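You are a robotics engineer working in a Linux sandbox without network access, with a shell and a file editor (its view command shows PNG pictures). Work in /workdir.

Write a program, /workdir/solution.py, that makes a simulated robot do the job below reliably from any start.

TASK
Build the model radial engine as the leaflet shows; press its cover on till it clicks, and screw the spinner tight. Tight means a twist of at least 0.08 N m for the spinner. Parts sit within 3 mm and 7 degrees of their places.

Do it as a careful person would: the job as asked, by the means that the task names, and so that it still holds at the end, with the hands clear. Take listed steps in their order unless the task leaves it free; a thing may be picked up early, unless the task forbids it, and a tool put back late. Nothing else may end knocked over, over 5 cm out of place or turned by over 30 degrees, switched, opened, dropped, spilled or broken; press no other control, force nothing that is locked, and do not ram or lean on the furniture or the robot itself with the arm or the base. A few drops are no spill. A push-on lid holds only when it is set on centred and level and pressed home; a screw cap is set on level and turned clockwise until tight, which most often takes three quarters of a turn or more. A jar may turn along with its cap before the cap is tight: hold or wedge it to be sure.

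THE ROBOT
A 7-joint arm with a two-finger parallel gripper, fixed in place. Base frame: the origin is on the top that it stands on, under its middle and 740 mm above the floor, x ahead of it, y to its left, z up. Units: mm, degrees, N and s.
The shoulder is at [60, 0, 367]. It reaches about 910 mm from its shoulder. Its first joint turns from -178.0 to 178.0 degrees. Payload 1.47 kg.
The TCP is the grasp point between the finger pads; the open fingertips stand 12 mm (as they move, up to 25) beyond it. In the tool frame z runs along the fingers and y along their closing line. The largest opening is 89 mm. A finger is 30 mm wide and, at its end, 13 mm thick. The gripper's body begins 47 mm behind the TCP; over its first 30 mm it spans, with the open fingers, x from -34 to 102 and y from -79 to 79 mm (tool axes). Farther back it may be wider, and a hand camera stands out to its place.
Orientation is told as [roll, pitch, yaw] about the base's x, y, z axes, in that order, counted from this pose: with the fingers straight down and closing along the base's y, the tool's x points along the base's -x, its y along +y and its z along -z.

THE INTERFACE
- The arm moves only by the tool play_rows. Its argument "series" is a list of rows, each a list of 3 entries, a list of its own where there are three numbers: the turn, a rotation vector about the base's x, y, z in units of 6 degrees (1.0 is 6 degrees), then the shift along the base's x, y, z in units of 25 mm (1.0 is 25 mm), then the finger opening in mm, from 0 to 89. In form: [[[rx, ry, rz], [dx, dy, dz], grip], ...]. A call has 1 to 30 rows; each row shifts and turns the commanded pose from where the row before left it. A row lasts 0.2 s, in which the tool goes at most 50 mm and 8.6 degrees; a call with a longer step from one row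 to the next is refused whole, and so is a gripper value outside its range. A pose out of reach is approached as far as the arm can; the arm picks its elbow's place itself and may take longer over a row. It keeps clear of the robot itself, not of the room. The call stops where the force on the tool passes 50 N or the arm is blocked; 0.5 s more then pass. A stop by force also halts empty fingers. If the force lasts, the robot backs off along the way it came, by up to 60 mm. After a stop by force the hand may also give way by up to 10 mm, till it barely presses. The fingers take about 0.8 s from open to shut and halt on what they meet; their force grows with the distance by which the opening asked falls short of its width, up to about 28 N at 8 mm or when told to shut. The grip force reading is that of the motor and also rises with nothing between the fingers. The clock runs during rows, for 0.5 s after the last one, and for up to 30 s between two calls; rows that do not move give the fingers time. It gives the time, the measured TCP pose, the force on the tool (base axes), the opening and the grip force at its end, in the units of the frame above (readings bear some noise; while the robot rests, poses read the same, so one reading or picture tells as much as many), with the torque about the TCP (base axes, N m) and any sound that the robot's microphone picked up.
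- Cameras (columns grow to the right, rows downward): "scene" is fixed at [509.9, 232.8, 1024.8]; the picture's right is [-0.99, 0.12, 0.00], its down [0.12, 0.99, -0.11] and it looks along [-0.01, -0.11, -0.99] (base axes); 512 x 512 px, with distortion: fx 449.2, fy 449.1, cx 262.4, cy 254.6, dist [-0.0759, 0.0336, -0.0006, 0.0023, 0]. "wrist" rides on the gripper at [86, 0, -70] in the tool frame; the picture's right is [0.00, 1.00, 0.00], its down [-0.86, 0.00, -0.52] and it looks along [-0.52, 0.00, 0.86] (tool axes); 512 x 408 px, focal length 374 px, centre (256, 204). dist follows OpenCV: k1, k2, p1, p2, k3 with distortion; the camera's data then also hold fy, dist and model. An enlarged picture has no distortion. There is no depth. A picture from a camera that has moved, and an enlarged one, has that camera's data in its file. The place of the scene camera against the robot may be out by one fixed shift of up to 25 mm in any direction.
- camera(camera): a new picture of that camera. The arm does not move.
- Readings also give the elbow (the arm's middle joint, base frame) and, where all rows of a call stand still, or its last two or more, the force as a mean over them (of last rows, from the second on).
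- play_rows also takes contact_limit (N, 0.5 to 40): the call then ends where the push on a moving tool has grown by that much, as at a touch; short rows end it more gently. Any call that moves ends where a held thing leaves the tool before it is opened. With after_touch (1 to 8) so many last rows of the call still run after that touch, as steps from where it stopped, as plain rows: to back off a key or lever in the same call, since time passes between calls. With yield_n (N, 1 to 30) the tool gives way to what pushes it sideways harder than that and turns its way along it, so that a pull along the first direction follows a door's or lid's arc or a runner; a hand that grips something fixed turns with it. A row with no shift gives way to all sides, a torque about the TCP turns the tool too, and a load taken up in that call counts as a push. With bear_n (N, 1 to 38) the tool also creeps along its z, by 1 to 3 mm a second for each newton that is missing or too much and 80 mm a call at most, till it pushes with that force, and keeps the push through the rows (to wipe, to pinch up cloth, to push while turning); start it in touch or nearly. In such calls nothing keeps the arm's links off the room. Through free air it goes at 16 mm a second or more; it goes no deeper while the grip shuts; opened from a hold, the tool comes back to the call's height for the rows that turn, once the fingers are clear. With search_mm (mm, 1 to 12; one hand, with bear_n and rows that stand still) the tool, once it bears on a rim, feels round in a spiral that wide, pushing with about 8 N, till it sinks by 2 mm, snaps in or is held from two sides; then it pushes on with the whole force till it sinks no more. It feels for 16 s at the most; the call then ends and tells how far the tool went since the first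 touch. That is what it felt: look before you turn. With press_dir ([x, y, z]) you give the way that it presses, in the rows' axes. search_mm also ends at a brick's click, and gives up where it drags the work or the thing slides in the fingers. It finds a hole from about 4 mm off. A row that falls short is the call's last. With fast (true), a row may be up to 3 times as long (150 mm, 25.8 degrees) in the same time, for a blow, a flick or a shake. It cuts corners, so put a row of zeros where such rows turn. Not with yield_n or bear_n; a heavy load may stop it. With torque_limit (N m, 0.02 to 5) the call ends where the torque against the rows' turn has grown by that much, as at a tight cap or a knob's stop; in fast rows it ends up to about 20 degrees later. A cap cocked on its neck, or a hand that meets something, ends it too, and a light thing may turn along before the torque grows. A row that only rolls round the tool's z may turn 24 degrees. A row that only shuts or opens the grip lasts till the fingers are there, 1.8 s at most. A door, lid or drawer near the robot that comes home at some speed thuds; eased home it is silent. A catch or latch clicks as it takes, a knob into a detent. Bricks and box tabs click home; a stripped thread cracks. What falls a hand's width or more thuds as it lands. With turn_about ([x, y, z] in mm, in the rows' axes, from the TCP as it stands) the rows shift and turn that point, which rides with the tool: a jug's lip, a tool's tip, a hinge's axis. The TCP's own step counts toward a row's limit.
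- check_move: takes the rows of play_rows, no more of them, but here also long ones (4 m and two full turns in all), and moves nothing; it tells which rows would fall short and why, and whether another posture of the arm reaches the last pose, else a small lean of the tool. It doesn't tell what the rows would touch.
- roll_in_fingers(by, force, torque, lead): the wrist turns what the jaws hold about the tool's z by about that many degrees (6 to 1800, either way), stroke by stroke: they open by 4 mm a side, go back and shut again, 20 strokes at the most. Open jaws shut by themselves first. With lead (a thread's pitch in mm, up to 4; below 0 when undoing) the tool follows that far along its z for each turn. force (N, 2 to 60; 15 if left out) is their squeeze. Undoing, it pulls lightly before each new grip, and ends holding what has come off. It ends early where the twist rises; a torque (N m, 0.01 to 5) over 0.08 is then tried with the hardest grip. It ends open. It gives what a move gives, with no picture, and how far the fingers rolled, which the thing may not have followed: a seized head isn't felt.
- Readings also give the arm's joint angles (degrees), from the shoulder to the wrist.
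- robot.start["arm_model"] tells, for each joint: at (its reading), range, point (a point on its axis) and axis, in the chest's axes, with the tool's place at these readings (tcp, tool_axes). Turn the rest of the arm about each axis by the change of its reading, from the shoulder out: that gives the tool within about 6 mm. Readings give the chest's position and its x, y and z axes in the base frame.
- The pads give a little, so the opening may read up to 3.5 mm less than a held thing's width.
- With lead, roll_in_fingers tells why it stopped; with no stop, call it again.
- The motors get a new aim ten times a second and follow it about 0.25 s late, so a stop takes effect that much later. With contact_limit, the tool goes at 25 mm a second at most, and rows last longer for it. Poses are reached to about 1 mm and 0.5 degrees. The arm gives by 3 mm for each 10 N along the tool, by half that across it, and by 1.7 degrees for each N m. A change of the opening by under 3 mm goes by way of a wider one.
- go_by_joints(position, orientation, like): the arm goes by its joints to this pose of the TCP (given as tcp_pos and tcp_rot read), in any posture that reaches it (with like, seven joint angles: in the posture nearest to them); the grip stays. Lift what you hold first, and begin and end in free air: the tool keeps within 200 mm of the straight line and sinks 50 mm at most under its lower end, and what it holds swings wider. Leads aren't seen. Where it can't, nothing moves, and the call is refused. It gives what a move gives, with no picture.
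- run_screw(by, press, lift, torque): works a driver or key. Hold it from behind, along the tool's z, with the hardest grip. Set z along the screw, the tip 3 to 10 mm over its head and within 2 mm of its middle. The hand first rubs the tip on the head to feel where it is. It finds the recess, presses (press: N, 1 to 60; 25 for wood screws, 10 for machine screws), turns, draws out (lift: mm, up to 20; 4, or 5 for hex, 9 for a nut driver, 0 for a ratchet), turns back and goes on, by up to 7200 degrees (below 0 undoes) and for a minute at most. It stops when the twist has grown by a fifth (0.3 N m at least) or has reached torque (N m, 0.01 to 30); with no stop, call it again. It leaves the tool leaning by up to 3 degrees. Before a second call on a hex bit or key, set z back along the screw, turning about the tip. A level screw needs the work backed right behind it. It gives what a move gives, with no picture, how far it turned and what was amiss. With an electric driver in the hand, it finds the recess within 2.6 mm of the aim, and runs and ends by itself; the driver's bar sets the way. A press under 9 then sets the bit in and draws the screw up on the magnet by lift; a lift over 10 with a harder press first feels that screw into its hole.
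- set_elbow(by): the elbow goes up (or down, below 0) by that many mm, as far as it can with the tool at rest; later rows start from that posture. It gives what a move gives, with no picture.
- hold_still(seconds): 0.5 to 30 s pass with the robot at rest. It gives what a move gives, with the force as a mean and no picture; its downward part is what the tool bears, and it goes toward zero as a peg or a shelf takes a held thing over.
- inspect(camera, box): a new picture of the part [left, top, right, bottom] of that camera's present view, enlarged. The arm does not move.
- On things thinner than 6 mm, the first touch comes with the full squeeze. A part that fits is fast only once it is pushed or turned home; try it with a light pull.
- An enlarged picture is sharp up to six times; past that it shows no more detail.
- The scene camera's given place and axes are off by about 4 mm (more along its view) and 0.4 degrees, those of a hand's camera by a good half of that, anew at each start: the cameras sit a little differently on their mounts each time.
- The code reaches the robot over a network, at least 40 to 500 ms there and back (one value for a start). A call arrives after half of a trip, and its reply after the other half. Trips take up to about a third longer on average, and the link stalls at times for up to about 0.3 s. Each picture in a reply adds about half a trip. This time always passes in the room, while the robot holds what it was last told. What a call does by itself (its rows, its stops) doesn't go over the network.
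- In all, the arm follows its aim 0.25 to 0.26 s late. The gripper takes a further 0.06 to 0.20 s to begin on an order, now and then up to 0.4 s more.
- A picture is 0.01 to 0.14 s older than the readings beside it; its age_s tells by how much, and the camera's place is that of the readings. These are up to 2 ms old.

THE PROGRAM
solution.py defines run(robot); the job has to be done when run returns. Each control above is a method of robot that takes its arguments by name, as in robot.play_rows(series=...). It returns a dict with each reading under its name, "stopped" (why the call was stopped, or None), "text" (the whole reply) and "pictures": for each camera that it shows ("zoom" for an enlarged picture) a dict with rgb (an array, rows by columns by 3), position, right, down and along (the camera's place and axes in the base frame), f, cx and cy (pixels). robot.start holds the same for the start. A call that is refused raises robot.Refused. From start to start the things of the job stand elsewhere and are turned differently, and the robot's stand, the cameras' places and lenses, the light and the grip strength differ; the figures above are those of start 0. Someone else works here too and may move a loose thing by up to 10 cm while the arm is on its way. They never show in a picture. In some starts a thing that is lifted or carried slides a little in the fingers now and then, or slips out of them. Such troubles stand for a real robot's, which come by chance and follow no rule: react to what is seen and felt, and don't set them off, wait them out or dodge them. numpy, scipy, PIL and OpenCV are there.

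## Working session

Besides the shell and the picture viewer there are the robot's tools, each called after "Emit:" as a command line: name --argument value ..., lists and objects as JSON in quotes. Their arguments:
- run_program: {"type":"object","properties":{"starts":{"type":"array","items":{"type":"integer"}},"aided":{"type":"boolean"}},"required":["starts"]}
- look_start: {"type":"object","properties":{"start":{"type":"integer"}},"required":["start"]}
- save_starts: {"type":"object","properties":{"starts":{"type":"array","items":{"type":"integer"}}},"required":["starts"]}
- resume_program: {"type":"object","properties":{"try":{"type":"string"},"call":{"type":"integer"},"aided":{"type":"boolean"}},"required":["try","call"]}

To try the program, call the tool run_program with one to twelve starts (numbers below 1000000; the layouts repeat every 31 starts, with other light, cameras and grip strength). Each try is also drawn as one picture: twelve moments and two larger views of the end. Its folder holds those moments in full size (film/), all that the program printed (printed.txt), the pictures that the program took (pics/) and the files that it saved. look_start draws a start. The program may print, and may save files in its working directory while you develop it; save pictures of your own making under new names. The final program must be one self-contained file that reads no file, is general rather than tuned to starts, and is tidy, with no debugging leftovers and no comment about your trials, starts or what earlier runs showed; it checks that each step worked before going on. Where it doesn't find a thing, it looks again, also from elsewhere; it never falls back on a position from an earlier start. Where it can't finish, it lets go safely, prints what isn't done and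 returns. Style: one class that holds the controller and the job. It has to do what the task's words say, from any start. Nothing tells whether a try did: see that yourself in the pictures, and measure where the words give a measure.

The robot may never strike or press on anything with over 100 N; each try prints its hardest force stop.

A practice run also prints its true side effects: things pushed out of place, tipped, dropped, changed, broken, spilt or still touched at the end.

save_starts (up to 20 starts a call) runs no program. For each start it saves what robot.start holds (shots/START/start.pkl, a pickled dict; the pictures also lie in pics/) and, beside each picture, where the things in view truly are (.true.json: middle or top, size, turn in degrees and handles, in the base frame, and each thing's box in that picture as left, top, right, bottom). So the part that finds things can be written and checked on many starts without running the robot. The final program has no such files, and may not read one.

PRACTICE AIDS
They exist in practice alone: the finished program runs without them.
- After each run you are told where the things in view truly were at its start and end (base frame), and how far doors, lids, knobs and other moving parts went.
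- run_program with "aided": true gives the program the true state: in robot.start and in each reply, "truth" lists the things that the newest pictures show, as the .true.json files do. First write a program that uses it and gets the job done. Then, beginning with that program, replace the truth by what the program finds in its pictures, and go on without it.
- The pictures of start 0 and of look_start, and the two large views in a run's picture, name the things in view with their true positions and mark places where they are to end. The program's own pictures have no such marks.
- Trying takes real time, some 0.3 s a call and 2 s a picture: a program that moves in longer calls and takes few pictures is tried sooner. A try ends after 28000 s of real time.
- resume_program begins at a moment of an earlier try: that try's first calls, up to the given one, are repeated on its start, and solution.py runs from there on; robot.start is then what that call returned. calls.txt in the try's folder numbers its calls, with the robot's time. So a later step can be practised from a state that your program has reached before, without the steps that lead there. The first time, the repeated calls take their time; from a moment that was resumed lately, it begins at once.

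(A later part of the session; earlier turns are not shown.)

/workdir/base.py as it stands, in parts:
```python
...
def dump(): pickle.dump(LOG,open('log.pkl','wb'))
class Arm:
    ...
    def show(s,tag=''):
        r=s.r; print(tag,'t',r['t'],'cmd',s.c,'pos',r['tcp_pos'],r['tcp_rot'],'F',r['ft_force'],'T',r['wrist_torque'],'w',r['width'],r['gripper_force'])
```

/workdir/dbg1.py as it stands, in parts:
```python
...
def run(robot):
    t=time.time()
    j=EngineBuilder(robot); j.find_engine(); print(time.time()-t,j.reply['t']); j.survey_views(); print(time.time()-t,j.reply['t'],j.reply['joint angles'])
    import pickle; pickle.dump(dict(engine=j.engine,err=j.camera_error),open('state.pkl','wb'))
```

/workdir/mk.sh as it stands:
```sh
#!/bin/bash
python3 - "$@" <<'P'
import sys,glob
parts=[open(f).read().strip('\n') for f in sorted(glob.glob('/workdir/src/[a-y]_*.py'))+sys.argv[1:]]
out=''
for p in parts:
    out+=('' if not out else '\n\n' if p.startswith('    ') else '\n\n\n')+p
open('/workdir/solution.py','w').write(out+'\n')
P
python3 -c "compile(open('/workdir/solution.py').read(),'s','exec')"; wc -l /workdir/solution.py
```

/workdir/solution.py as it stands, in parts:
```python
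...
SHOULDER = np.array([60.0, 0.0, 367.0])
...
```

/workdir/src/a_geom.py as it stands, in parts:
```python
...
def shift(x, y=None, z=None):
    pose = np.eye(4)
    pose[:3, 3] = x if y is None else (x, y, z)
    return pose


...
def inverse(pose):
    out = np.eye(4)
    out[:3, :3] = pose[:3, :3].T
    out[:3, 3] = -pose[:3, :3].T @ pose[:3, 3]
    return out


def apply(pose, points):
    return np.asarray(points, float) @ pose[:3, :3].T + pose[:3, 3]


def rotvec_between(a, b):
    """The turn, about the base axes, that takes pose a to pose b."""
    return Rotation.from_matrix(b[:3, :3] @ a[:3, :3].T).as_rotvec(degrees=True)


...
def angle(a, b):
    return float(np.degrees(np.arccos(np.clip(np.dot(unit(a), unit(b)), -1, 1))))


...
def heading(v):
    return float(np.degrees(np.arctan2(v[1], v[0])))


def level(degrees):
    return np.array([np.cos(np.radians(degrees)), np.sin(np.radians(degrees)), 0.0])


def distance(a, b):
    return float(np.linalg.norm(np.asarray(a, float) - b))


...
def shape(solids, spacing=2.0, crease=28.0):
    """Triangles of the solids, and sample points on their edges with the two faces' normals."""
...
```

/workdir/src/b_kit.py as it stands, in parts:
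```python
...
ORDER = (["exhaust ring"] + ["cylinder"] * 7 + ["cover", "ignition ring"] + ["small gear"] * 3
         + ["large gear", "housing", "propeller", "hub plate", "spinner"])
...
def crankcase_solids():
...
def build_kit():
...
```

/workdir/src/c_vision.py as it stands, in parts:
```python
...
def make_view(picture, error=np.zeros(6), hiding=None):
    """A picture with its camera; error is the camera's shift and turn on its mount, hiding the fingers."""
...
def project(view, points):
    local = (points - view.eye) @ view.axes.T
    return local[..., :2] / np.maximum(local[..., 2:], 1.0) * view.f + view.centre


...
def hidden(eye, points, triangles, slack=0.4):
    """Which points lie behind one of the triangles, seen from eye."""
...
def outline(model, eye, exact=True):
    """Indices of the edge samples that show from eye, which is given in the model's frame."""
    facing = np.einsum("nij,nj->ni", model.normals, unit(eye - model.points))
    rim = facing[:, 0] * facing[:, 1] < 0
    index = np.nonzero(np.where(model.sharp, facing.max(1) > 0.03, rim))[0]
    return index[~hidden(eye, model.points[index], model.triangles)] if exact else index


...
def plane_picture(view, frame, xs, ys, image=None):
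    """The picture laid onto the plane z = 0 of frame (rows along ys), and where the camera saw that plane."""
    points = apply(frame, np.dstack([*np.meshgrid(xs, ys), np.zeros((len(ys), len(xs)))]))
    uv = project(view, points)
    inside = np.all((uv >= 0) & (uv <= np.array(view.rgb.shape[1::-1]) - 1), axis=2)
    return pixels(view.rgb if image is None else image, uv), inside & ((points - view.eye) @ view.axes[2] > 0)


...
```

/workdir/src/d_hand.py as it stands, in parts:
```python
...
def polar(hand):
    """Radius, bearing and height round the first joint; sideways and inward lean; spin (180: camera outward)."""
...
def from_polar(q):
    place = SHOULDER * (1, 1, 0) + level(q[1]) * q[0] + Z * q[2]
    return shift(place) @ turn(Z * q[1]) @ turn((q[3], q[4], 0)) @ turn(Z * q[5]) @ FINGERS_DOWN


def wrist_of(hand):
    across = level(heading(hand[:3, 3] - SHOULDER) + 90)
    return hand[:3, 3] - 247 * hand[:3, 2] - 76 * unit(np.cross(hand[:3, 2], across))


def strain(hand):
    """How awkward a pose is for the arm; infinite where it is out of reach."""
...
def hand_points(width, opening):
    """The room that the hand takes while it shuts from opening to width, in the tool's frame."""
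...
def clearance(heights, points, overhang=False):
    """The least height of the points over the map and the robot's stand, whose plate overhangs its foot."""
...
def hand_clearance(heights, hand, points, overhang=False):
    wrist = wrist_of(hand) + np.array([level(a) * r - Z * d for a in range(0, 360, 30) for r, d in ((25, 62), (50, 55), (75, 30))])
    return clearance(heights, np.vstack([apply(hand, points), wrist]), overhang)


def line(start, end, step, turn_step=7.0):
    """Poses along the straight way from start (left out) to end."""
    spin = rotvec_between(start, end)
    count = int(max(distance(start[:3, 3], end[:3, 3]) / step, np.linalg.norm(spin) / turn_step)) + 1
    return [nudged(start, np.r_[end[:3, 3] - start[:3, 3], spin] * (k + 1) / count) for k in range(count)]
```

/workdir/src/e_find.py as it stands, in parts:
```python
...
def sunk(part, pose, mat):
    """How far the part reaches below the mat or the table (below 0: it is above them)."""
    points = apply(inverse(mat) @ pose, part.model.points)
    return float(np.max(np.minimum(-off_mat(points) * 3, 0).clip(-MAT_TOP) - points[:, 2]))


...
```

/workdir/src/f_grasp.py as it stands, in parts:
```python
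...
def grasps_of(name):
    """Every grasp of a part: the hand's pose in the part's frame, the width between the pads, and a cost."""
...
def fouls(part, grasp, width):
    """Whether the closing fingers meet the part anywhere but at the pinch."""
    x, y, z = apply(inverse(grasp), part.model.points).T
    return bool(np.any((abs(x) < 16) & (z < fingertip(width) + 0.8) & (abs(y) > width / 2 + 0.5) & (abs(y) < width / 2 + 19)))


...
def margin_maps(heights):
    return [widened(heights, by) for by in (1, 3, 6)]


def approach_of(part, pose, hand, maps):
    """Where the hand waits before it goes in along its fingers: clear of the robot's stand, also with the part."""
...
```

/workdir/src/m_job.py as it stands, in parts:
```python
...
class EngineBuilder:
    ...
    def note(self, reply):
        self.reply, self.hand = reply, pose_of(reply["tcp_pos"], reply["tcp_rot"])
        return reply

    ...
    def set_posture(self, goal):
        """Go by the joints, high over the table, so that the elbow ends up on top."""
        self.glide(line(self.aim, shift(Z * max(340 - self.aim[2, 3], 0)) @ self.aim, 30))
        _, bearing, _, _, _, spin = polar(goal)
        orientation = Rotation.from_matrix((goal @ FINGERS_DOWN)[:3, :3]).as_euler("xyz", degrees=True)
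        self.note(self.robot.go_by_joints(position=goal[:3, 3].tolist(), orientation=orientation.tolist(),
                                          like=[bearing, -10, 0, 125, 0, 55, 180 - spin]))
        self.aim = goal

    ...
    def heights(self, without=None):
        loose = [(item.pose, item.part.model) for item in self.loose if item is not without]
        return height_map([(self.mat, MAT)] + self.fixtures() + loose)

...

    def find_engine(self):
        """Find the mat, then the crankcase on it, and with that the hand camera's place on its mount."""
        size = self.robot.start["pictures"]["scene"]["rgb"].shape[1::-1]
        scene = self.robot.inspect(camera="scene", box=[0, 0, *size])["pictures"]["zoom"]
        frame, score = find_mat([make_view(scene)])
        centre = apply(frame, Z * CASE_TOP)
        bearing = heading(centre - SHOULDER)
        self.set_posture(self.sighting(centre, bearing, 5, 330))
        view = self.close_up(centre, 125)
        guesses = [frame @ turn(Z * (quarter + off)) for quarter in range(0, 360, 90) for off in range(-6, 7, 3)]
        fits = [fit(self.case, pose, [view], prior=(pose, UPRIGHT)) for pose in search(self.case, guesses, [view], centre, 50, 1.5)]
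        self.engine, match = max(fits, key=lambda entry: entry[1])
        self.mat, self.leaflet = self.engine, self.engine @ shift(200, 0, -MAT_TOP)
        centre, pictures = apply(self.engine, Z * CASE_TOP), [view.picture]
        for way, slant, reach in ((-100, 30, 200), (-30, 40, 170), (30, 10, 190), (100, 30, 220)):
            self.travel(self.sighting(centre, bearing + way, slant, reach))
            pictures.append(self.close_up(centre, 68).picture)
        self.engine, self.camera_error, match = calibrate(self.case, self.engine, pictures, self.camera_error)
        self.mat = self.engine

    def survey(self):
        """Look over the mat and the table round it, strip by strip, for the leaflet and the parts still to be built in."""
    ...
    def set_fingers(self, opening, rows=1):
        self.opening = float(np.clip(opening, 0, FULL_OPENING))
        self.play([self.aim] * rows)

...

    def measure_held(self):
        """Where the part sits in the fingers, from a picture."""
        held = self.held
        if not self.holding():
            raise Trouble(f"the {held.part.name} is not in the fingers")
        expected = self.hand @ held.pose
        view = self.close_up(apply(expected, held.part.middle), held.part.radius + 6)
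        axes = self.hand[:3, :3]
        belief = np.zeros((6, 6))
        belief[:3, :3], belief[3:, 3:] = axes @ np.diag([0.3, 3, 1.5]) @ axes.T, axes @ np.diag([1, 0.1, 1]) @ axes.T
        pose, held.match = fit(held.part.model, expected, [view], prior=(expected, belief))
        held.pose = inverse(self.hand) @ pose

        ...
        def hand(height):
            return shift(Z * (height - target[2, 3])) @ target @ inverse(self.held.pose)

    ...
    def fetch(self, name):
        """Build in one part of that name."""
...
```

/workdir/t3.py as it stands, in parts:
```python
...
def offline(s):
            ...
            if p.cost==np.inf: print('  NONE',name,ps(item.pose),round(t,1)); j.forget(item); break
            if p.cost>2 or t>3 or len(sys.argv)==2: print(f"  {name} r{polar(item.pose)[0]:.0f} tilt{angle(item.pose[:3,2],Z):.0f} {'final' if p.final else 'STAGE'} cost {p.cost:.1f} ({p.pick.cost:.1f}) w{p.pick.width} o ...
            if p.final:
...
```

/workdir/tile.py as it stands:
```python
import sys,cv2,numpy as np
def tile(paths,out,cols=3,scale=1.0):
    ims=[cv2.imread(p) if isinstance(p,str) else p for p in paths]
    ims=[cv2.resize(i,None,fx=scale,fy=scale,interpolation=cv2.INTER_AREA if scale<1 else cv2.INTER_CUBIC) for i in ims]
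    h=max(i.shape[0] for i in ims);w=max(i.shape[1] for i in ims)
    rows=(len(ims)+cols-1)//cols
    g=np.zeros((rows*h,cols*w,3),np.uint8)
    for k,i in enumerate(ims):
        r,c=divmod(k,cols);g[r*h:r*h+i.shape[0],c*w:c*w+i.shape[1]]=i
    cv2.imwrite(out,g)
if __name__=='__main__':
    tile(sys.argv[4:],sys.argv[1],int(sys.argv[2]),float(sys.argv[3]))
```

```bash
cd /workdir && cat > dbg.py <<'E'
import time, pickle, base64, traceback, sys
np.set_printoptions(precision=2,suppress=True,linewidth=170)
LOG=open('log.txt','w'); D=Record(calls=0,n=0,job=None,depth=0,t=0.0,fits=[])
def log(*a): print(f'[{D.calls:4d} {D.t:6.1f}]','  '*D.depth,*a,file=LOG,flush=True)
def ps(p): return f"{p[:3,3]} yaw {heading(p[:3,0]):.1f} tilt {angle(p[:3,2],Z):.1f}"
class Proxy:
    def __init__(s,r): s.r=r; s.start=r.start; s.Refused=r.Refused
    def __getattr__(s,name):
        f=getattr(s.r,name)
        def call(**k):
            D.calls+=1; r=f(**k); D.t=r.get('t',D.t)
            extra={a:b for a,b in k.items() if a!='series'}
            txt=[l for l in r['text'].split('\n') if l and not l.startswith(('t:','tcp_','ft_force','wrist_torque','width','gripper_force','joint angles','elbow','chest'))]
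            if name!='inspect' and (extra or r['stopped'] or 'sound' in r['text'] or D.verbose):
                log(name,len(k.get('series',[])),extra if name!='go_by_joints' else '','|',r['stopped'],'p',r['tcp_pos'],'F',r['ft_force'],'T',r['wrist_torque'],'w',r['width'],r['gripper_force'],' '.join(txt)[:300])
            return r
        return call
D.verbose=False
def overlay(label,model,pose,view):
    im=view.rgb[:,:,::-1].copy()
    i=outline(model,apply(inverse(pose),view.eye)); P=apply(pose,model.points[i])
    if view.hiding is not None and len(P): P=P[~hidden(view.eye,P,view.hiding)]
    for u,v in project(view,P):
        if abs(u)<2000 and abs(v)<2000: cv2.circle(im,(int(u*16),int(v*16)),10,(0,255,255),-1,cv2.LINE_AA,4)
    cv2.putText(im,f'{D.calls} {label}',(4,16),0,0.55,(255,255,0),2)
    cv2.imwrite(f'ov{D.calls:04d}_{D.n%10}_{label.split()[0]}.jpg',im,[1,88]); D.n+=1
_fit,_locate=fit,locate
def fit(model,pose,views,*a,**k):
    out=_fit(model,pose,views,*a,**k); who=sys._getframe(1)
    if 'self' in who.f_locals and who.f_code.co_name not in ('find_engine',):
        log('fit',who.f_code.co_name,len(views),'d',(out[0]-pose)[:3,3],rotvec_between(pose,out[0]),f'm {out[1]:.2f}')
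        overlay(f'{who.f_code.co_name} {out[1]:.2f}',model,out[0],views[-1])
    return out
def locate(part,place,views,*a,**k):
    out=_locate(part,place,views,*a,**k); who=sys._getframe(1)
    if 'self' in who.f_locals:
        log('locate',part.name,ps(out[0]),f'm {out[1]:.2f} off',apply(out[0],part.middle)-place,'sunk',round(sunk(part,out[0],D.job.mat),2))
        for v in views: overlay(f'study {out[1]:.2f}',part.model,out[0],v)
    return out
_plan=plan_grasp
def plan_grasp(item,*a,**k):
    t=time.time(); p=_plan(item,*a,**k)
    if p.cost<np.inf: log('plan',item.part.name,'final' if p.final else 'STAGE',f'cost {p.cost:.1f} ({p.pick.cost:.1f}) w{p.pick.width} o{p.pick.opening-p.pick.width:.0f}',polar(item.pose@p.pick.grasp).round(),polar(p.berth@p.pick.grasp).round(),'tcp in part',p.pick.grasp[:3,3],f't{time.time()-t:.1f}')
    else: log('plan',item.part.name,'NONE',ps(item.pose),f't{time.time()-t:.1f}')
    return p
def pack(j):
    s={k:v for k,v in vars(j).items() if k not in ('robot','kit','case','reply','hand','loose','built','held','lens')}
    s['lens']={**j.lens,'rgb':j.lens['rgb'].shape}
    one=lambda i:{k:(v.name if k=='part' else v) for k,v in vars(i).items() if k not in('views','pick')}
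    return dict(s=s,loose=[one(i) for i in j.loose],built=[one(i) for i in j.built],held=j.held and one(j.held),calls=D.calls)
def unpack(robot,st):
    j=EngineBuilder.__new__(EngineBuilder); j.robot=robot; j.kit=build_kit(); j.case=shape(crankcase_solids(),2.5)
    vars(j).update(st['s']); j.lens['rgb']=np.zeros(j.lens['rgb'],np.uint8); j.note(robot.start)
    one=lambda d:Record(**{**d,'part':j.kit[d['part']],'studied':False})
    j.loose=[one(d) for d in st['loose']]; j.built=[one(d) for d in st['built']]; j.held=st['held'] and one(st['held']); D.calls=st['calls']
    return j
def traced(name,save=False):
    f=getattr(EngineBuilder,name)
    def g(self,*a,**k):
        if save: pickle.dump(pack(self),open(f'state{D.calls:04d}.pkl','wb'))
        log('>',name,*[x if isinstance(x,(str,int,float)) else x.part.name if hasattr(x,'part') else '' for x in a]); D.depth+=1
        try: r=f(self,*a,**k)
        except Exception as e: log('!!',name,repr(e)); raise
        finally: D.depth-=1
        if isinstance(r,(float,bool,np.floating,np.bool_,str)): log('<',name,r)
        if name=='survey':
            for i in self.loose: log('   ',i.part.name,ps(i.pose),f'm {i.match:.2f}')
        if name=='find_engine': log(ps(self.engine),self.camera_error)
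        if name=='measure_held': log('held w',self.reply['width'],self.reply['gripper_force'],ps(self.hand@self.held.pose))
        return r
    setattr(EngineBuilder,name,g)
for n in TRACED:
    if hasattr(EngineBuilder,n): traced(n,n in SAVED)
def run(robot):
    t=time.time(); robot=Proxy(robot)
    j=D.job=unpack(robot,pickle.loads(base64.b64decode(STATE))) if STATE else EngineBuilder(robot)
    try: main(j)
    except Exception: log(traceback.format_exc()); print(traceback.format_exc()[-600:])
    print('built',len(j.built),'robot t',D.t,'real',round(time.time()-t),'calls',D.calls)
E
cat > mkd.py <<'E'
"""mkd.py main_file [state.pkl]: debug build"""
import sys,base64,subprocess
st=base64.b64encode(open(sys.argv[2],'rb').read()).decode() if len(sys.argv)>2 else ''
open('/tmp/head.py','w').write(f"STATE={st!r}\nTRACED='find_engine survey study pick_up measure_held refit_engine lower_onto let_go stage build_in press_cover screw_spinner check_seat fetch recover inspect_seat seat_part'.split()\nSAVED=('fetch','press_cover','screw_spinner','build_in')\n")
subprocess.run(['/workdir/mk.sh','/tmp/head.py',sys.argv[1],'/workdir/dbg.py'])
E
cat > main1.py <<'E'
def main(j):
    j.find_engine(); j.survey()
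    for name in ORDER[:10]: j.fetch(name)
E
python3 mkd.py main1.py
```

```text
1347 /workdir/solution.py
```

Emit:
run_program --starts '[0]'

```text
start 0: the program ran to its end; ended at 76 s after 25 calls; force stops 0; side effects: none; picture: runs/010_start0/film.png
truly, at the start (base frame, mm): exhaust ring middle [774.0, -77.0, 16.0], turned 169.0 degrees; finned cylinder middle [486.0, 175.0, 21.0], turned 170.0 degrees; finned cylinder middle [243.0, -38.0, 21.0], turned 33.0 degrees; finned cylinder middle [454.0, 235.0, 11.0], turned 164.0 degrees; finned cylinder middle [354.0, 166.0, 21.0], turned 123.0 degrees; finned cylinder middle [365.0, 10.0, 21.0], turned -29.0 degrees; finned cylinder middle [330.0, 72.0, 21.0], turned 167.0 degrees; finned cylinder middle [274.0, 170.0, 21.0], turned 166.0 degrees; ignition ring middle [594.0, 207.0, 16.0], turned -167.0 degrees; large gear middle [653.0, -113.0, 15.0], turned -135.0 degrees; small gear middle [407.0, 184.0, 15.0], turned 51.0 degrees; small gear middle [437.0, 132.0, 15.0], turned 147.0 degrees; small gear middle [673.0, -68.0, 15.0], turned -165.0 degrees; gear housing middle [683.0, 111.0, 22.0], turned 90.0 degrees; propeller middle [330.0, -87.0, 16.0], turned 180.0 degrees; hub plate middle [526.0, -65.0, 19.0], turned 180.0 degrees
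truly, at the end (base frame, mm): exhaust ring middle [774.0, -77.0, 16.0], turned 169.0 degrees; finned cylinder middle [486.0, 175.0, 21.0], turned 170.0 degrees; finned cylinder middle [243.0, -38.0, 21.0], turned 33.0 degrees; finned cylinder middle [454.0, 235.0, 11.0], turned 164.0 degrees; finned cylinder middle [354.0, 166.0, 21.0], turned 123.0 degrees; finned cylinder middle [365.0, 10.0, 21.0], turned -29.0 degrees; finned cylinder middle [330.0, 72.0, 21.0], turned 167.0 degrees; finned cylinder middle [274.0, 170.0, 21.0], turned 166.0 degrees; ignition ring middle [594.0, 207.0, 16.0], turned -167.0 degrees; large gear middle [653.0, -113.0, 15.0], turned -135.0 degrees; small gear middle [407.0, 184.0, 15.0], turned 51.0 degrees; small gear middle [437.0, 132.0, 15.0], turned 147.0 degrees; small gear middle [673.0, -68.0, 15.0], turned -165.0 degrees; gear housing middle [683.0, 111.0, 22.0], turned 90.0 degrees; propeller middle [330.0, -87.0, 16.0], turned 180.0 degrees; hub plate middle [526.0, -65.0, 19.0], turned 180.0 degrees
Traceback (most recent call last):
  File "solution.py", line 1345, in run
    try: main(j)
         ~~~~^^^
  File "solution.py", line 1266, in main
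    for name in ORDER[:10]: j.fetch(name)
                            ~~~~~~~^^^^^^
  File "solution.py", line 1330, in g
    try: r=f(self,*a,**k)
           ~^^^^^^^^^^^^^
  File "solution.py", line 1244, in fetch
    raise Trouble(f"no grasp for the {name}")
<run_path>.Trouble: no grasp for the exhaust ring

built 0 robot t 75.8 real 94 calls 25
```

```bash
cd /workdir; cat runs/010_start0/log.txt; ls runs/010_start0; cat runs/010_start0/calls.txt | tail -8
```

```text
[   0    0.0]  > find_engine
[   3   12.3]    go_by_joints 0  | None p [480.4, 50.8, 303.4] F [-0.1, -0.5, 0.3] T [0.0, -0.01, 0.0] w 88.9 0.1 
[  12   28.6]  [519.35  69.93  10.  ] yaw -89.9 tilt 0.0 [-0.22  3.2  -5.92 -0.21  0.04  0.17]
[  12   28.6]  > survey
[  21   40.4]      exhaust ring [773.94 -77.66   9.69] yaw 169.1 tilt 0.3 m 0.66
[  21   40.4]      ignition ring [593.99 204.66   9.98] yaw 13.0 tilt 16.2 m 0.63
[  21   40.4]      propeller [329.78 -87.68   9.14] yaw -0.1 tilt 0.4 m 0.77
[  21   40.4]      housing [682.76 110.32   9.79] yaw -3.8 tilt 0.7 m 0.55
[  21   40.4]      spinner [609.16 -84.49   9.99] yaw -3.2 tilt 1.6 m 0.80
[  21   40.4]      cover [796.13  45.61   7.17] yaw 36.4 tilt 1.9 m 0.61
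[  21   40.4]      cylinder [353.71 164.87   9.25] yaw 122.9 tilt 0.6 m 0.43
[  21   40.4]      cylinder [330.26  71.72   9.09] yaw 167.4 tilt 0.4 m 0.42
[  21   40.4]      cylinder [274.69 170.02   9.59] yaw 165.6 tilt 1.7 m 0.41
[  21   40.4]      cylinder [454.58 235.    -0.33] yaw 163.9 tilt 2.2 m 0.42
[  21   40.4]      cylinder [363.9    9.1    9.97] yaw -29.4 tilt 2.1 m 0.44
[  21   40.4]      cylinder [486.39 175.15   8.62] yaw 170.1 tilt 1.1 m 0.40
[  21   40.4]      cylinder [242.16 -38.21   9.5 ] yaw 32.6 tilt 1.0 m 0.35
[  21   40.4]      hub plate [525.72 -67.82   9.82] yaw 19.7 tilt 8.3 m 0.90
[  21   40.4]      large gear [ 651.14 -117.2     0.38] yaw -4.4 tilt 2.3 m 0.60
[  21   40.4]      small gear [672.67 -68.89  10.39] yaw 7.4 tilt 3.5 m 0.57
[  21   40.4]      small gear [436.32 132.01  10.16] yaw 6.2 tilt 5.2 m 0.54
[  21   40.4]      small gear [407.12 183.36  10.05] yaw -6.6 tilt 0.4 m 0.50
[  21   40.4]  > fetch exhaust ring
[  21   40.4]    > study exhaust ring
[  25   75.8]      locate exhaust ring [773.55 -77.33  10.24] yaw 168.8 tilt 0.5 m 0.58 off [-0.42  0.27  0.55] sunk 0.18
[  25   75.8]    < study True
[  25   75.8]    plan exhaust ring NONE [773.55 -77.33  10.24] yaw 168.8 tilt 0.5 t2.7
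[  25   75.8]    !! fetch Trouble('no grasp for the exhaust ring')
[  25   75.8]  Traceback (most recent call last):
  File "solution.py", line 1345, in run
    try: main(j)
         ~~~~^^^
  File "solution.py", line 1266, in main
    for name in ORDER[:10]: j.fetch(name)
                            ~~~~~~~^^^^^^
  File "solution.py", line 1330, in g
    try: r=f(self,*a,**k)
           ~^^^^^^^^^^^^^
  File "solution.py", line 1244, in fetch
    raise Trouble(f"no grasp for the {name}")
<run_path>.Trouble: no grasp for the exhaust ring

calls.txt
film
film.png
log.txt
ov0025_0_study.jpg
ov0025_1_study.jpg
pics
printed.txt
solution.py
state0021.pkl
18 37.7 s inspect
19 40.4 s play_rows
20 40.5 s inspect
21 40.9 s inspect
22 73.5 s play_rows
23 73.7 s inspect
24 75.8 s play_rows
25 76.0 s inspect
```

```bash
cd /workdir && cat > t4.py <<'E'
from t3 import *
import collections
def from_state(f):
    st=pickle.load(open(f,'rb')); j=EngineBuilder.__new__(EngineBuilder); j.kit=build_kit(); j.case=shape(crankcase_solids(),2.5)
    vars(j).update(st['s']); one=lambda d:Record(**{**d,'part':j.kit[d['part']]})
    j.loose=[one(d) for d in st['loose']]; j.built=[one(d) for d in st['built']]; j.held=st['held'] and one(st['held']); return j
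def why(j,item,show=3):
    part,pose=item.part,item.pose; maps,others=margin_maps(j.heights()),margin_maps(j.heights(item))
    poses,widths,costs=grasps_of(part.name); hands=pose@poses
    lean=np.degrees(np.arccos(np.clip(-hands[:,2,2],-1,1))); ok=(lean<66)&(abs(hands[:,2,1])<.6)
    C=collections.defaultdict(list)
    for k in np.nonzero(ok)[0]:
        h,w=hands[k],widths[k]; info=(w,tuple(polar(h).round().tolist()))
        if strain(h)==np.inf: C['strain'].append(info); continue
        if fouls(part,poses[k],w): C['foul'].append(info); continue
        P=hand_points(round(w),round(w+6)); g=hand_clearance(others[0],h,P,True)
        if g<.8:
            Q=apply(h,P); cl=[clearance(others[0],q[None],True) for q in Q]; C['squeeze'].append(info+(round(g,1),P[np.argmin(cl)].round().tolist(),round(min(cl),1))) if len(C['squeeze'])<400 else 0; continue
        if hand_clearance(others[0],shift(Z*LIFT)@h,P,True)<0: C['lift'].append(info); continue
        if approach_of(part,pose,h,maps) is None: C['approach'].append(info); continue
        C['ok'].append(info)
    for k,v in C.items():
        print(k,len(v)); 
        if k=='squeeze': v=sorted(v,key=lambda e:-e[2])
        for e in v[:show]: print('    ',e)
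if __name__=='__main__':
    j=from_state('runs/010_start0/state0021.pkl'); why(j,j.loose[0],6)
E
python3 t4.py
```

```text
foul 472
     (np.float64(12.0), (667.0, -6.0, 37.0, -0.0, -0.0, 175.0))
     (np.float64(12.0), (664.0, -6.0, 37.0, -1.0, -10.0, 175.0))
     (np.float64(12.0), (660.0, -6.0, 37.0, -2.0, -20.0, 175.0))
     (np.float64(12.0), (656.0, -6.0, 37.0, -3.0, -30.0, 175.0))
     (np.float64(12.0), (652.0, -6.0, 35.0, -4.0, -40.0, 175.0))
     (np.float64(12.0), (670.0, -6.0, 37.0, -0.0, -0.0, 175.0))
squeeze 58
     (np.float64(12.0), (653.0, -6.0, 40.0, -4.0, -40.0, 175.0), 0.5, [-15.0, -22.0, 25.0], 0.5)
     (np.float64(12.0), (651.0, -6.0, 38.0, -1.0, -10.0, 175.0), 0.3, [-15.0, -22.0, 25.0], 0.3)
     (np.float64(12.0), (656.0, -6.0, 38.0, 1.0, 10.0, 175.0), 0.0, [15.0, -22.0, 25.0], 0.0)
     (np.float64(12.0), (649.0, -6.0, 38.0, -5.0, -50.0, 175.0), -0.1, [-15.0, -22.0, 25.0], -0.1)
     (np.float64(12.0), (648.0, -6.0, 38.0, -1.0, -10.0, 175.0), -0.2, [-15.0, -22.0, 25.0], -0.2)
     (np.float64(12.0), (650.0, -6.0, 37.0, -5.0, -50.0, 175.0), -1.0, [-15.0, -22.0, 25.0], -1.0)
strain 1467
     (np.float64(12.0), (682.0, -6.0, 21.0, 5.0, 60.0, 175.0))
     (np.float64(12.0), (681.0, -6.0, 24.0, 4.0, 50.0, 175.0))
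     (np.float64(12.0), (679.0, -6.0, 28.0, 3.0, 40.0, 175.0))
     (np.float64(12.0), (677.0, -6.0, 31.0, 2.0, 30.0, 175.0))
     (np.float64(12.0), (674.0, -6.0, 33.0, 1.0, 20.0, 175.0))
     (np.float64(12.0), (671.0, -6.0, 35.0, 1.0, 10.0, 175.0))
ok 29
     (np.float64(12.0), (655.0, -6.0, 36.0, -0.0, -0.0, 175.0))
     (np.float64(12.0), (652.0, -6.0, 36.0, -0.0, -0.0, 175.0))
     (np.float64(12.0), (655.0, -6.0, 38.0, -0.0, -0.0, 175.0))
     (np.float64(12.0), (652.0, -6.0, 38.0, -0.0, -0.0, 175.0))
     (np.float64(12.0), (655.0, -6.0, 39.0, -0.0, -0.0, 175.0))
     (np.float64(12.0), (652.0, -6.0, 39.0, -0.0, -0.0, 175.0))
approach 2
     (np.float64(12.0), (656.0, -6.0, 39.0, 1.0, 10.0, 175.0))
     (np.float64(12.0), (657.0, -6.0, 41.0, 1.0, 10.0, 175.0))
```

```bash
cd /workdir && cat > /tmp/a.py <<'E'
import sys; sys.path.insert(0,'/workdir')
from t4 import *
for s,pl in ((7,[(150,198),(179,-26),(154,74)]),(2,[(162,122)]),(3,[(166,91)]),(1,[(221,62),(824,185)]),(4,[(265,431),(341,428)])):
    j=offline(s)
    for p in pl:
        it=min(j.loose,key=lambda i:distance(i.pose[:2,3],p)); print('==',s,it.part.name,ps(it.pose)); why(j,it,2)
r=pickle.load(open('shots/0/start.pkl','rb')); print(r['arm_model'])
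E
python3 /tmp/a.py | sed 's/np.float64//g'
```

```text
== 7 cylinder [149.66 197.63   1.4 ] yaw -92.37 tilt 7.27
strain 336
     ((19.9), (215.0, 64.0, 30.0, 5.0, 5.0, 203.0))
     ((19.9), (212.0, 64.0, 30.0, 9.0, -4.0, 203.0))
foul 138
     ((19.9), (229.0, 66.0, 20.0, -19.0, 60.0, 205.0))
     ((19.9), (227.0, 66.0, 23.0, -15.0, 51.0, 205.0))
squeeze 149
     ((54.4), (222.0, 63.0, 28.0, 42.0, 21.0, 293.0), -0.5, [-15.0, 43.0, 22.0], -0.5)
     ((54.4), (224.0, 62.0, 27.0, 41.0, 22.0, 294.0), -1.4, [-15.0, 43.0, 22.0], -1.4)
lift 1
     ((54.4), (223.0, 63.0, 30.0, 42.0, 22.0, 294.0))
== 7 cylinder [178.78 -25.8   10.32] yaw 157.30 tilt 4.11
strain 553
     ((19.9), (116.0, -11.0, 39.0, -4.0, -1.0, 168.0))
     ((19.9), (113.0, -11.0, 38.0, -6.0, -11.0, 168.0))
foul 48
     ((19.9), (132.0, -13.0, 30.0, 8.0, 58.0, 168.0))
     ((19.9), (130.0, -12.0, 32.0, 6.0, 48.0, 168.0))
squeeze 23
     ((19.9), (124.0, -12.0, 41.0, 4.0, 38.0, 167.0), -5.6, [102.0, 10.0, -47.0], -5.6)
     ((19.9), (123.0, -11.0, 40.0, 4.0, 38.0, 167.0), -6.8, [102.0, 10.0, -47.0], -6.8)
== 7 cylinder [154.15  74.49   0.83] yaw 79.37 tilt 5.93
strain 462
     ((19.9), (126.0, 39.0, 29.0, 4.0, 5.0, 40.0))
     ((19.9), (129.0, 40.0, 29.0, -3.0, 12.0, 40.0))
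squeeze 168
     ((54.4), (130.0, 34.0, 27.0, 39.0, 40.0, 315.0), -5.5, [-15.0, 43.0, 17.0], -5.5)
     ((54.4), (130.0, 34.0, 22.0, 39.0, 40.0, 315.0), -9.0, [-15.0, 43.0, 14.0], -9.0)
foul 12
     ((19.9), (131.0, 41.0, 28.0, -15.0, 28.0, 40.0))
     ((19.9), (129.0, 40.0, 30.0, -16.0, 27.0, 41.0))
== 2 cylinder [162.37 122.16   6.48] yaw 158.66 tilt 23.35
strain 528
     ((19.9), (149.0, 54.0, 31.0, -15.0, -18.0, 107.0))
     ((19.9), (149.0, 55.0, 30.0, -25.0, -20.0, 104.0))
foul 60
     ((19.9), (157.0, 48.0, 28.0, 41.0, 8.0, 120.0))
     ((19.9), (155.0, 49.0, 30.0, 32.0, 2.0, 118.0))
squeeze 36
     ((54.4), (164.0, 54.0, 33.0, -26.0, 42.0, 186.0), -45.5, [-7.0, -79.0, -71.0], -45.5)
     ((54.4), (161.0, 53.0, 28.0, -26.0, 31.0, 189.0), -45.7, [-19.0, -50.0, -47.0], -45.7)
== 3 cylinder [166.47  91.29  23.11] yaw 148.16 tilt 103.77
squeeze 60
     ((54.4), (136.0, 41.0, 29.0, -27.0, 19.0, 192.0), -45.2, [48.0, -45.0, -77.0], -45.2)
     ((54.4), (137.0, 42.0, 31.0, -27.0, 19.0, 191.0), -45.3, [48.0, -52.0, -77.0], -45.3)
strain 468
     ((54.4), (130.0, 41.0, 31.0, -25.0, 8.0, 194.0))
     ((54.4), (128.0, 41.0, 31.0, -23.0, -2.0, 197.0))
== 1 cylinder [221.23  61.58   6.82] yaw -9.35 tilt 10.01
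strain 438
     ((19.9), (174.0, 21.0, 36.0, -7.0, -7.0, 329.0))
     ((19.9), (176.0, 21.0, 36.0, -2.0, 2.0, 329.0))
squeeze 174
     ((19.9), (180.0, 20.0, 39.0, 13.0, 28.0, 329.0), -1.3, [-15.0, 26.0, 25.0], -1.3)
     ((19.9), (180.0, 20.0, 39.0, 13.0, 28.0, 149.0), -1.3, [15.0, -26.0, 25.0], -1.3)
foul 12
     ((19.9), (179.0, 20.0, 36.0, 8.0, 19.0, 329.0))
     ((19.9), (176.0, 21.0, 37.0, 8.0, 19.0, 329.0))
== 1 ignition ring [824.23 185.12   9.48] yaw 100.56 tilt 14.50
strain 4538
     ((76.0), (791.0, 14.0, 27.0, 3.0, 14.0, 42.0))
     ((76.0), (793.0, 14.0, 27.0, -4.0, 22.0, 43.0))
foul 80
     ((9.2), (780.0, 16.0, 35.0, -1.0, -26.0, 174.0))
     ((9.2), (777.0, 16.0, 33.0, -2.0, -36.0, 174.0))
== 4 cylinder [265.23 431.19   0.28] yaw -34.77 tilt 2.16
squeeze 255
     ((54.4), (482.0, 64.0, 31.0, 5.0, 28.0, 171.0), -1.2, [4.0, 43.0, 22.0], -1.2)
     ((54.4), (480.0, 64.0, 31.0, 2.0, 8.0, 171.0), -1.4, [-1.0, 43.0, 22.0], -1.4)
strain 253
     ((19.9), (474.0, 62.0, 22.0, 50.0, -8.0, 264.0))
     ((19.9), (474.0, 62.0, 19.0, 60.0, -8.0, 264.0))
foul 116
     ((19.9), (478.0, 65.0, 24.0, -39.0, 5.0, 259.0))
     ((19.9), (477.0, 65.0, 26.0, -29.0, 3.0, 260.0))
== 4 cylinder [340.67 428.11   0.57] yaw -54.58 tilt 4.91
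squeeze 343
     ((19.9), (514.0, 57.0, 32.0, -25.0, 14.0, 250.0), 0.4, [4.0, -26.0, 25.0], 0.4)
     ((19.9), (514.0, 57.0, 32.0, -25.0, 14.0, 70.0), 0.4, [-4.0, 26.0, 25.0], 0.4)
strain 153
     ((19.9), (507.0, 55.0, 22.0, 50.0, -14.0, 249.0))
     ((19.9), (506.0, 54.0, 19.0, 59.0, -17.0, 248.0))
foul 146
     ((19.9), (517.0, 58.0, 23.0, -44.0, 22.0, 250.0))
     ((19.9), (516.0, 57.0, 25.0, -35.0, 18.0, 250.0))
{'at': [45.75, -14.02, 7.11, 138.31, 2.06, 55.61, -128.51], 'range': [[-175.0, 175.0], [-116.0, 118.0], [-175.0, 175.0], [-3.0, 181.0], [-175.0, 175.0], [-95.0, 178.0], [-175.0, 175.0]], 'point': [[60.0, 0.0, 0.0], [60.0, 0.0, 0.0], [10.5, -50.8, 284.3], [41.1, -10.1, 296.9], [242.2, 247.0, 167.5], [242.2, 247.0, 167.5], [289.5, 306.5, 70.5]], 'axis': [[0.0, 0.0, 1.0], [-0.7163, 0.6978, 0.0], [-0.169, -0.1735, 0.9702], [-0.7946, 0.6064, -0.03], [0.514, 0.6457, -0.5647], [-0.7825, 0.6227, -0.0003], [0.0003, 0.0, -1.0]], 'slides': [False, False, False, False, False, False, False], 'tcp': [289.6, 306.5, -79.3], 'tool_axes': [[-1.0, 0.0, -0.0003], [0.0, 1.0, 0.0], [0.0003, 0.0, -1.0]]}
```

```bash
cd /workdir && ls runs/010_start0/film; python3 -c "
import cv2;print(cv2.imread('runs/010_start0/film.png').shape)"
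```

```text
00_0s.png
01_9s.png
02_9s.png
03_18s.png
04_25s.png
05_25s.png
06_34s.png
07_34s.png
08_40s.png
09_74s.png
10_74s.png
11_76s.png
(1000, 1280, 3)
```

```bash
cd /workdir && cat > main2.py <<'E'
def main(j):
    out=[]
    cam=j.robot.start['pictures']['scene']
    for spin in (90,180):
        goal=from_polar([600,22,560,0,-90,spin])
        j.set_posture(goal)
        for w in ((89,) if spin==90 else (89,60,30,5)):
            j.set_fingers(w,5)
            v=make_view(cam); uv=project(v,apply(j.hand,(20,0,-70)))
            p=j.robot.inspect(camera='scene',box=[int(uv[0]-150),int(uv[1]-150),int(uv[0]+150),int(uv[1]+150)])['pictures']['zoom']
            out.append((j.hand,j.reply['width'],p))
    pickle.dump(out,open('hand.pkl','wb'))
    j.set_posture(from_polar([300,20,250,0,0,180]))
    for r,z in ((100,30),(120,30),(150,30),(180,30),(220,30)):
        for side,inward in ((0,0),(0,15),(0,30),(0,45),(30,15),(30,30),(45,0),(-30,30)):
            goal=from_polar([r,20,z,side,inward,180]); hov=goal@shift(-Z*60)
            rows=[]; a=j.aim
            for p in (hov,goal):
                rows.append([(rotvec_between(a,p)/6).tolist(),((p-a)[:3,3]/25).tolist(),30.0]); a=p
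            t=j.robot.r.check_move(series=rows)
            log(r,side,inward,'stretch',round(distance(wrist_of(goal),SHOULDER)),'rad',round((wrist_of(goal)-SHOULDER)@level(20)),t['text'][:260].replace('\n',' '))
E
python3 mkd.py main2.py
```

```text
1365 /workdir/solution.py
```

Emit:
run_program --starts '[0]'

```text
start 0: the program ran to its end; ended at 36 s after 56 calls; force stops 0; side effects: none; picture: runs/011_start0/film.png
truly, at the start (base frame, mm): exhaust ring middle [774.0, -77.0, 16.0], turned 169.0 degrees; finned cylinder middle [486.0, 175.0, 21.0], turned 170.0 degrees; finned cylinder middle [243.0, -38.0, 21.0], turned 33.0 degrees; finned cylinder middle [454.0, 235.0, 11.0], turned 164.0 degrees; finned cylinder middle [354.0, 166.0, 21.0], turned 123.0 degrees; finned cylinder middle [365.0, 10.0, 21.0], turned -29.0 degrees; finned cylinder middle [330.0, 72.0, 21.0], turned 167.0 degrees; finned cylinder middle [274.0, 170.0, 21.0], turned 166.0 degrees; ignition ring middle [594.0, 207.0, 16.0], turned -167.0 degrees; large gear middle [653.0, -113.0, 15.0], turned -135.0 degrees; small gear middle [407.0, 184.0, 15.0], turned 51.0 degrees; small gear middle [437.0, 132.0, 15.0], turned 147.0 degrees; small gear middle [673.0, -68.0, 15.0], turned -165.0 degrees; gear housing middle [683.0, 111.0, 22.0], turned 90.0 degrees; propeller middle [330.0, -87.0, 16.0], turned 180.0 degrees; hub plate middle [526.0, -65.0, 19.0], turned 180.0 degrees
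truly, at the end (base frame, mm): exhaust ring middle [774.0, -77.0, 16.0], turned 169.0 degrees; finned cylinder middle [486.0, 175.0, 21.0], turned 170.0 degrees; finned cylinder middle [243.0, -38.0, 21.0], turned 33.0 degrees; finned cylinder middle [454.0, 235.0, 11.0], turned 164.0 degrees; finned cylinder middle [354.0, 166.0, 21.0], turned 123.0 degrees; finned cylinder middle [365.0, 10.0, 21.0], turned -29.0 degrees; finned cylinder middle [330.0, 72.0, 21.0], turned 167.0 degrees; finned cylinder middle [274.0, 170.0, 21.0], turned 166.0 degrees; ignition ring middle [594.0, 207.0, 16.0], turned -167.0 degrees; large gear middle [653.0, -113.0, 15.0], turned -135.0 degrees; small gear middle [407.0, 184.0, 15.0], turned 51.0 degrees; small gear middle [437.0, 132.0, 15.0], turned 147.0 degrees; small gear middle [673.0, -68.0, 15.0], turned -165.0 degrees; gear housing middle [683.0, 111.0, 22.0], turned 90.0 degrees; propeller middle [330.0, -87.0, 16.0], turned 180.0 degrees; hub plate middle [526.0, -65.0, 19.0], turned 180.0 degrees
solution.py:1363: UserWarning: Gimbal lock detected. Setting third angle to zero since it is not possible to uniquely determine all angles.
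  try: main(j)
built 0 robot t 27.8 real 32 calls 16
```

```bash
cd /workdir && cut -c15-230 runs/011_start0/log.txt | tail -40; cat > /tmp/a.py <<'E'
import sys; sys.path.insert(0,'/workdir')
from dev import *
out=pickle.load(open('runs/011_start0/hand.pkl','rb')); ims=[]
for k,(hand,w,p) in enumerate(out):
    v=make_view(p); 
    # orthorectify on the hand's mid plane
    a=np.arange(-130,130,.4); b=np.arange(-260,40,.4)
    if k==0: F=hand@np.array([[1,0,0,0],[0,0,-1,0],[0,1,0,0],[0,0,0,1.]])
    else: F=hand@np.array([[0,0,1,0],[1,0,0,0],[0,1,0,0],[0,0,0,1.]])
    im,_=plane_picture(v,F,a,b); im=im[:,:,::-1].copy()
    for x in range(-120,130,20): cv2.line(im,(int((x+130)/.4),0),(int((x+130)/.4),8),(0,255,255),1); cv2.putText(im,str(x),(int((x+130)/.4)-12,22),0,.4,(0,255,255))
    for z in range(-240,40,20): cv2.putText(im,str(z),(2,int((z+260)/.4)+4),0,.4,(0,255,255))
    for x in range(-120,130,20):
        for z in range(-240,40,20): cv2.circle(im,(int((x+130)/.4),int((z+260)/.4)),1,(0,255,255),-1)
    ims.append(im); print(apply(inverse(hand),v.eye))
tile([ims[0],ims[1],ims[3]],'pics/hand.png',3,1)
E
python3 /tmp/a.py
```

```text
 100 0 0 stretch 93 rad 24 would fall short: row 1, 2 (row 1: the arm would meet the robot's body; short by 119.0 mm and 0.0 degrees; no clear posture reaches the last pose from here; it does with the tool turned by 
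 100 0 15 stretch 120 rad 91 would fall short: row 1, 2 (row 1: the arm would meet the robot's body; short by 26.0 mm and 2.0 degrees; no clear posture reaches the last pose from here; it does with the tool turned by
 100 0 30 stretch 179 rad 158 would fall short: row 2 (row 2: the arm would meet the robot's body; short by 5.0 mm and 0.0 degrees; another posture of the arm reaches the last pose)
 100 0 45 stretch 246 rad 221 every row is in reach
 100 30 15 stretch 186 rad 88 would fall short: row 2 (row 2: the arm would meet the robot's body; short by 24.0 mm and 0.0 degrees; no clear posture reaches the last pose from here; it does with the tool turned by [
 100 30 30 stretch 225 rad 154 every row is in reach
 100 45 0 stretch 240 rad 24 would fall short: row 2 (row 2: the arm would meet the robot's body; short by 61.0 mm and 0.0 degrees; no clear posture reaches the last pose from here; it does with the tool turned by [-
 100 -30 30 stretch 225 rad 154 would fall short: row 2 (row 2: the arm would meet the robot's body; short by 60.0 mm and 0.0 degrees; no clear posture reaches the last pose from here; it does with the tool turned by
 120 0 0 stretch 100 rad 44 would fall short: row 1, 2 (row 1: the arm would meet the robot's body; short by 94.0 mm and 0.0 degrees; no clear posture reaches the last pose from here; it does with the tool turned by 
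 120 0 15 stretch 136 rad 111 every row is in reach
 120 0 30 stretch 197 rad 178 every row is in reach
 120 0 45 stretch 264 rad 241 every row is in reach
 120 30 15 stretch 196 rad 108 every row is in reach
 120 30 30 stretch 239 rad 174 every row is in reach
 120 45 0 stretch 242 rad 44 would fall short: row 2 (row 2: the arm would meet the robot's body; short by 7.0 mm and 0.0 degrees; no clear posture reaches the last pose from here; it does with the tool turned by [14
 120 -30 30 stretch 239 rad 174 every row is in reach
 150 0 0 stretch 117 rad 74 would fall short: row 1, 2 (row 1: the arm would meet the robot's body; short by 67.0 mm and 0.0 degrees; another posture of the arm reaches the last pose)
 150 0 15 stretch 161 rad 141 every row is in reach
 150 0 30 stretch 224 rad 208 every row is in reach
 150 0 45 stretch 292 rad 271 every row is in reach
 150 30 15 stretch 214 rad 138 every row is in reach
 150 30 30 stretch 261 rad 204 every row is in reach
 150 45 0 stretch 250 rad 74 every row is in reach
 150 -30 30 stretch 261 rad 204 every row is in reach
 180 0 0 stretch 138 rad 104 would fall short: row 1 (row 1: the arm would meet the robot's body; short by 5.0 mm and 0.0 degrees; another posture of the arm reaches the last pose)
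 180 0 15 stretch 188 rad 171 every row is in reach
 180 0 30 stretch 252 rad 238 every row is in reach
 180 0 45 stretch 320 rad 301 every row is in reach
 180 30 15 stretch 235 rad 168 every row is in reach
 180 30 30 stretch 285 rad 234 every row is in reach
 180 45 0 stretch 260 rad 104 every row is in reach
 180 -30 30 stretch 285 rad 234 every row is in reach
 220 0 0 stretch 170 rad 144 every row is in reach
 220 0 15 stretch 225 rad 211 every row is in reach
 220 0 30 stretch 290 rad 278 every row is in reach
 220 0 45 stretch 358 rad 341 every row is in reach
 220 30 15 stretch 265 rad 208 every row is in reach
 220 30 30 stretch 319 rad 274 every row is in reach
 220 45 0 stretch 279 rad 144 every row is in reach
 220 -30 30 stretch 319 rad 274 every row is in reach
[ -45.95 -464.73  -97.25]
[465.43 -48.16 -94.31]
[465.43 -48.17 -94.31]
[465.52 -48.18 -94.31]
[465.52 -48.18 -94.31]
```

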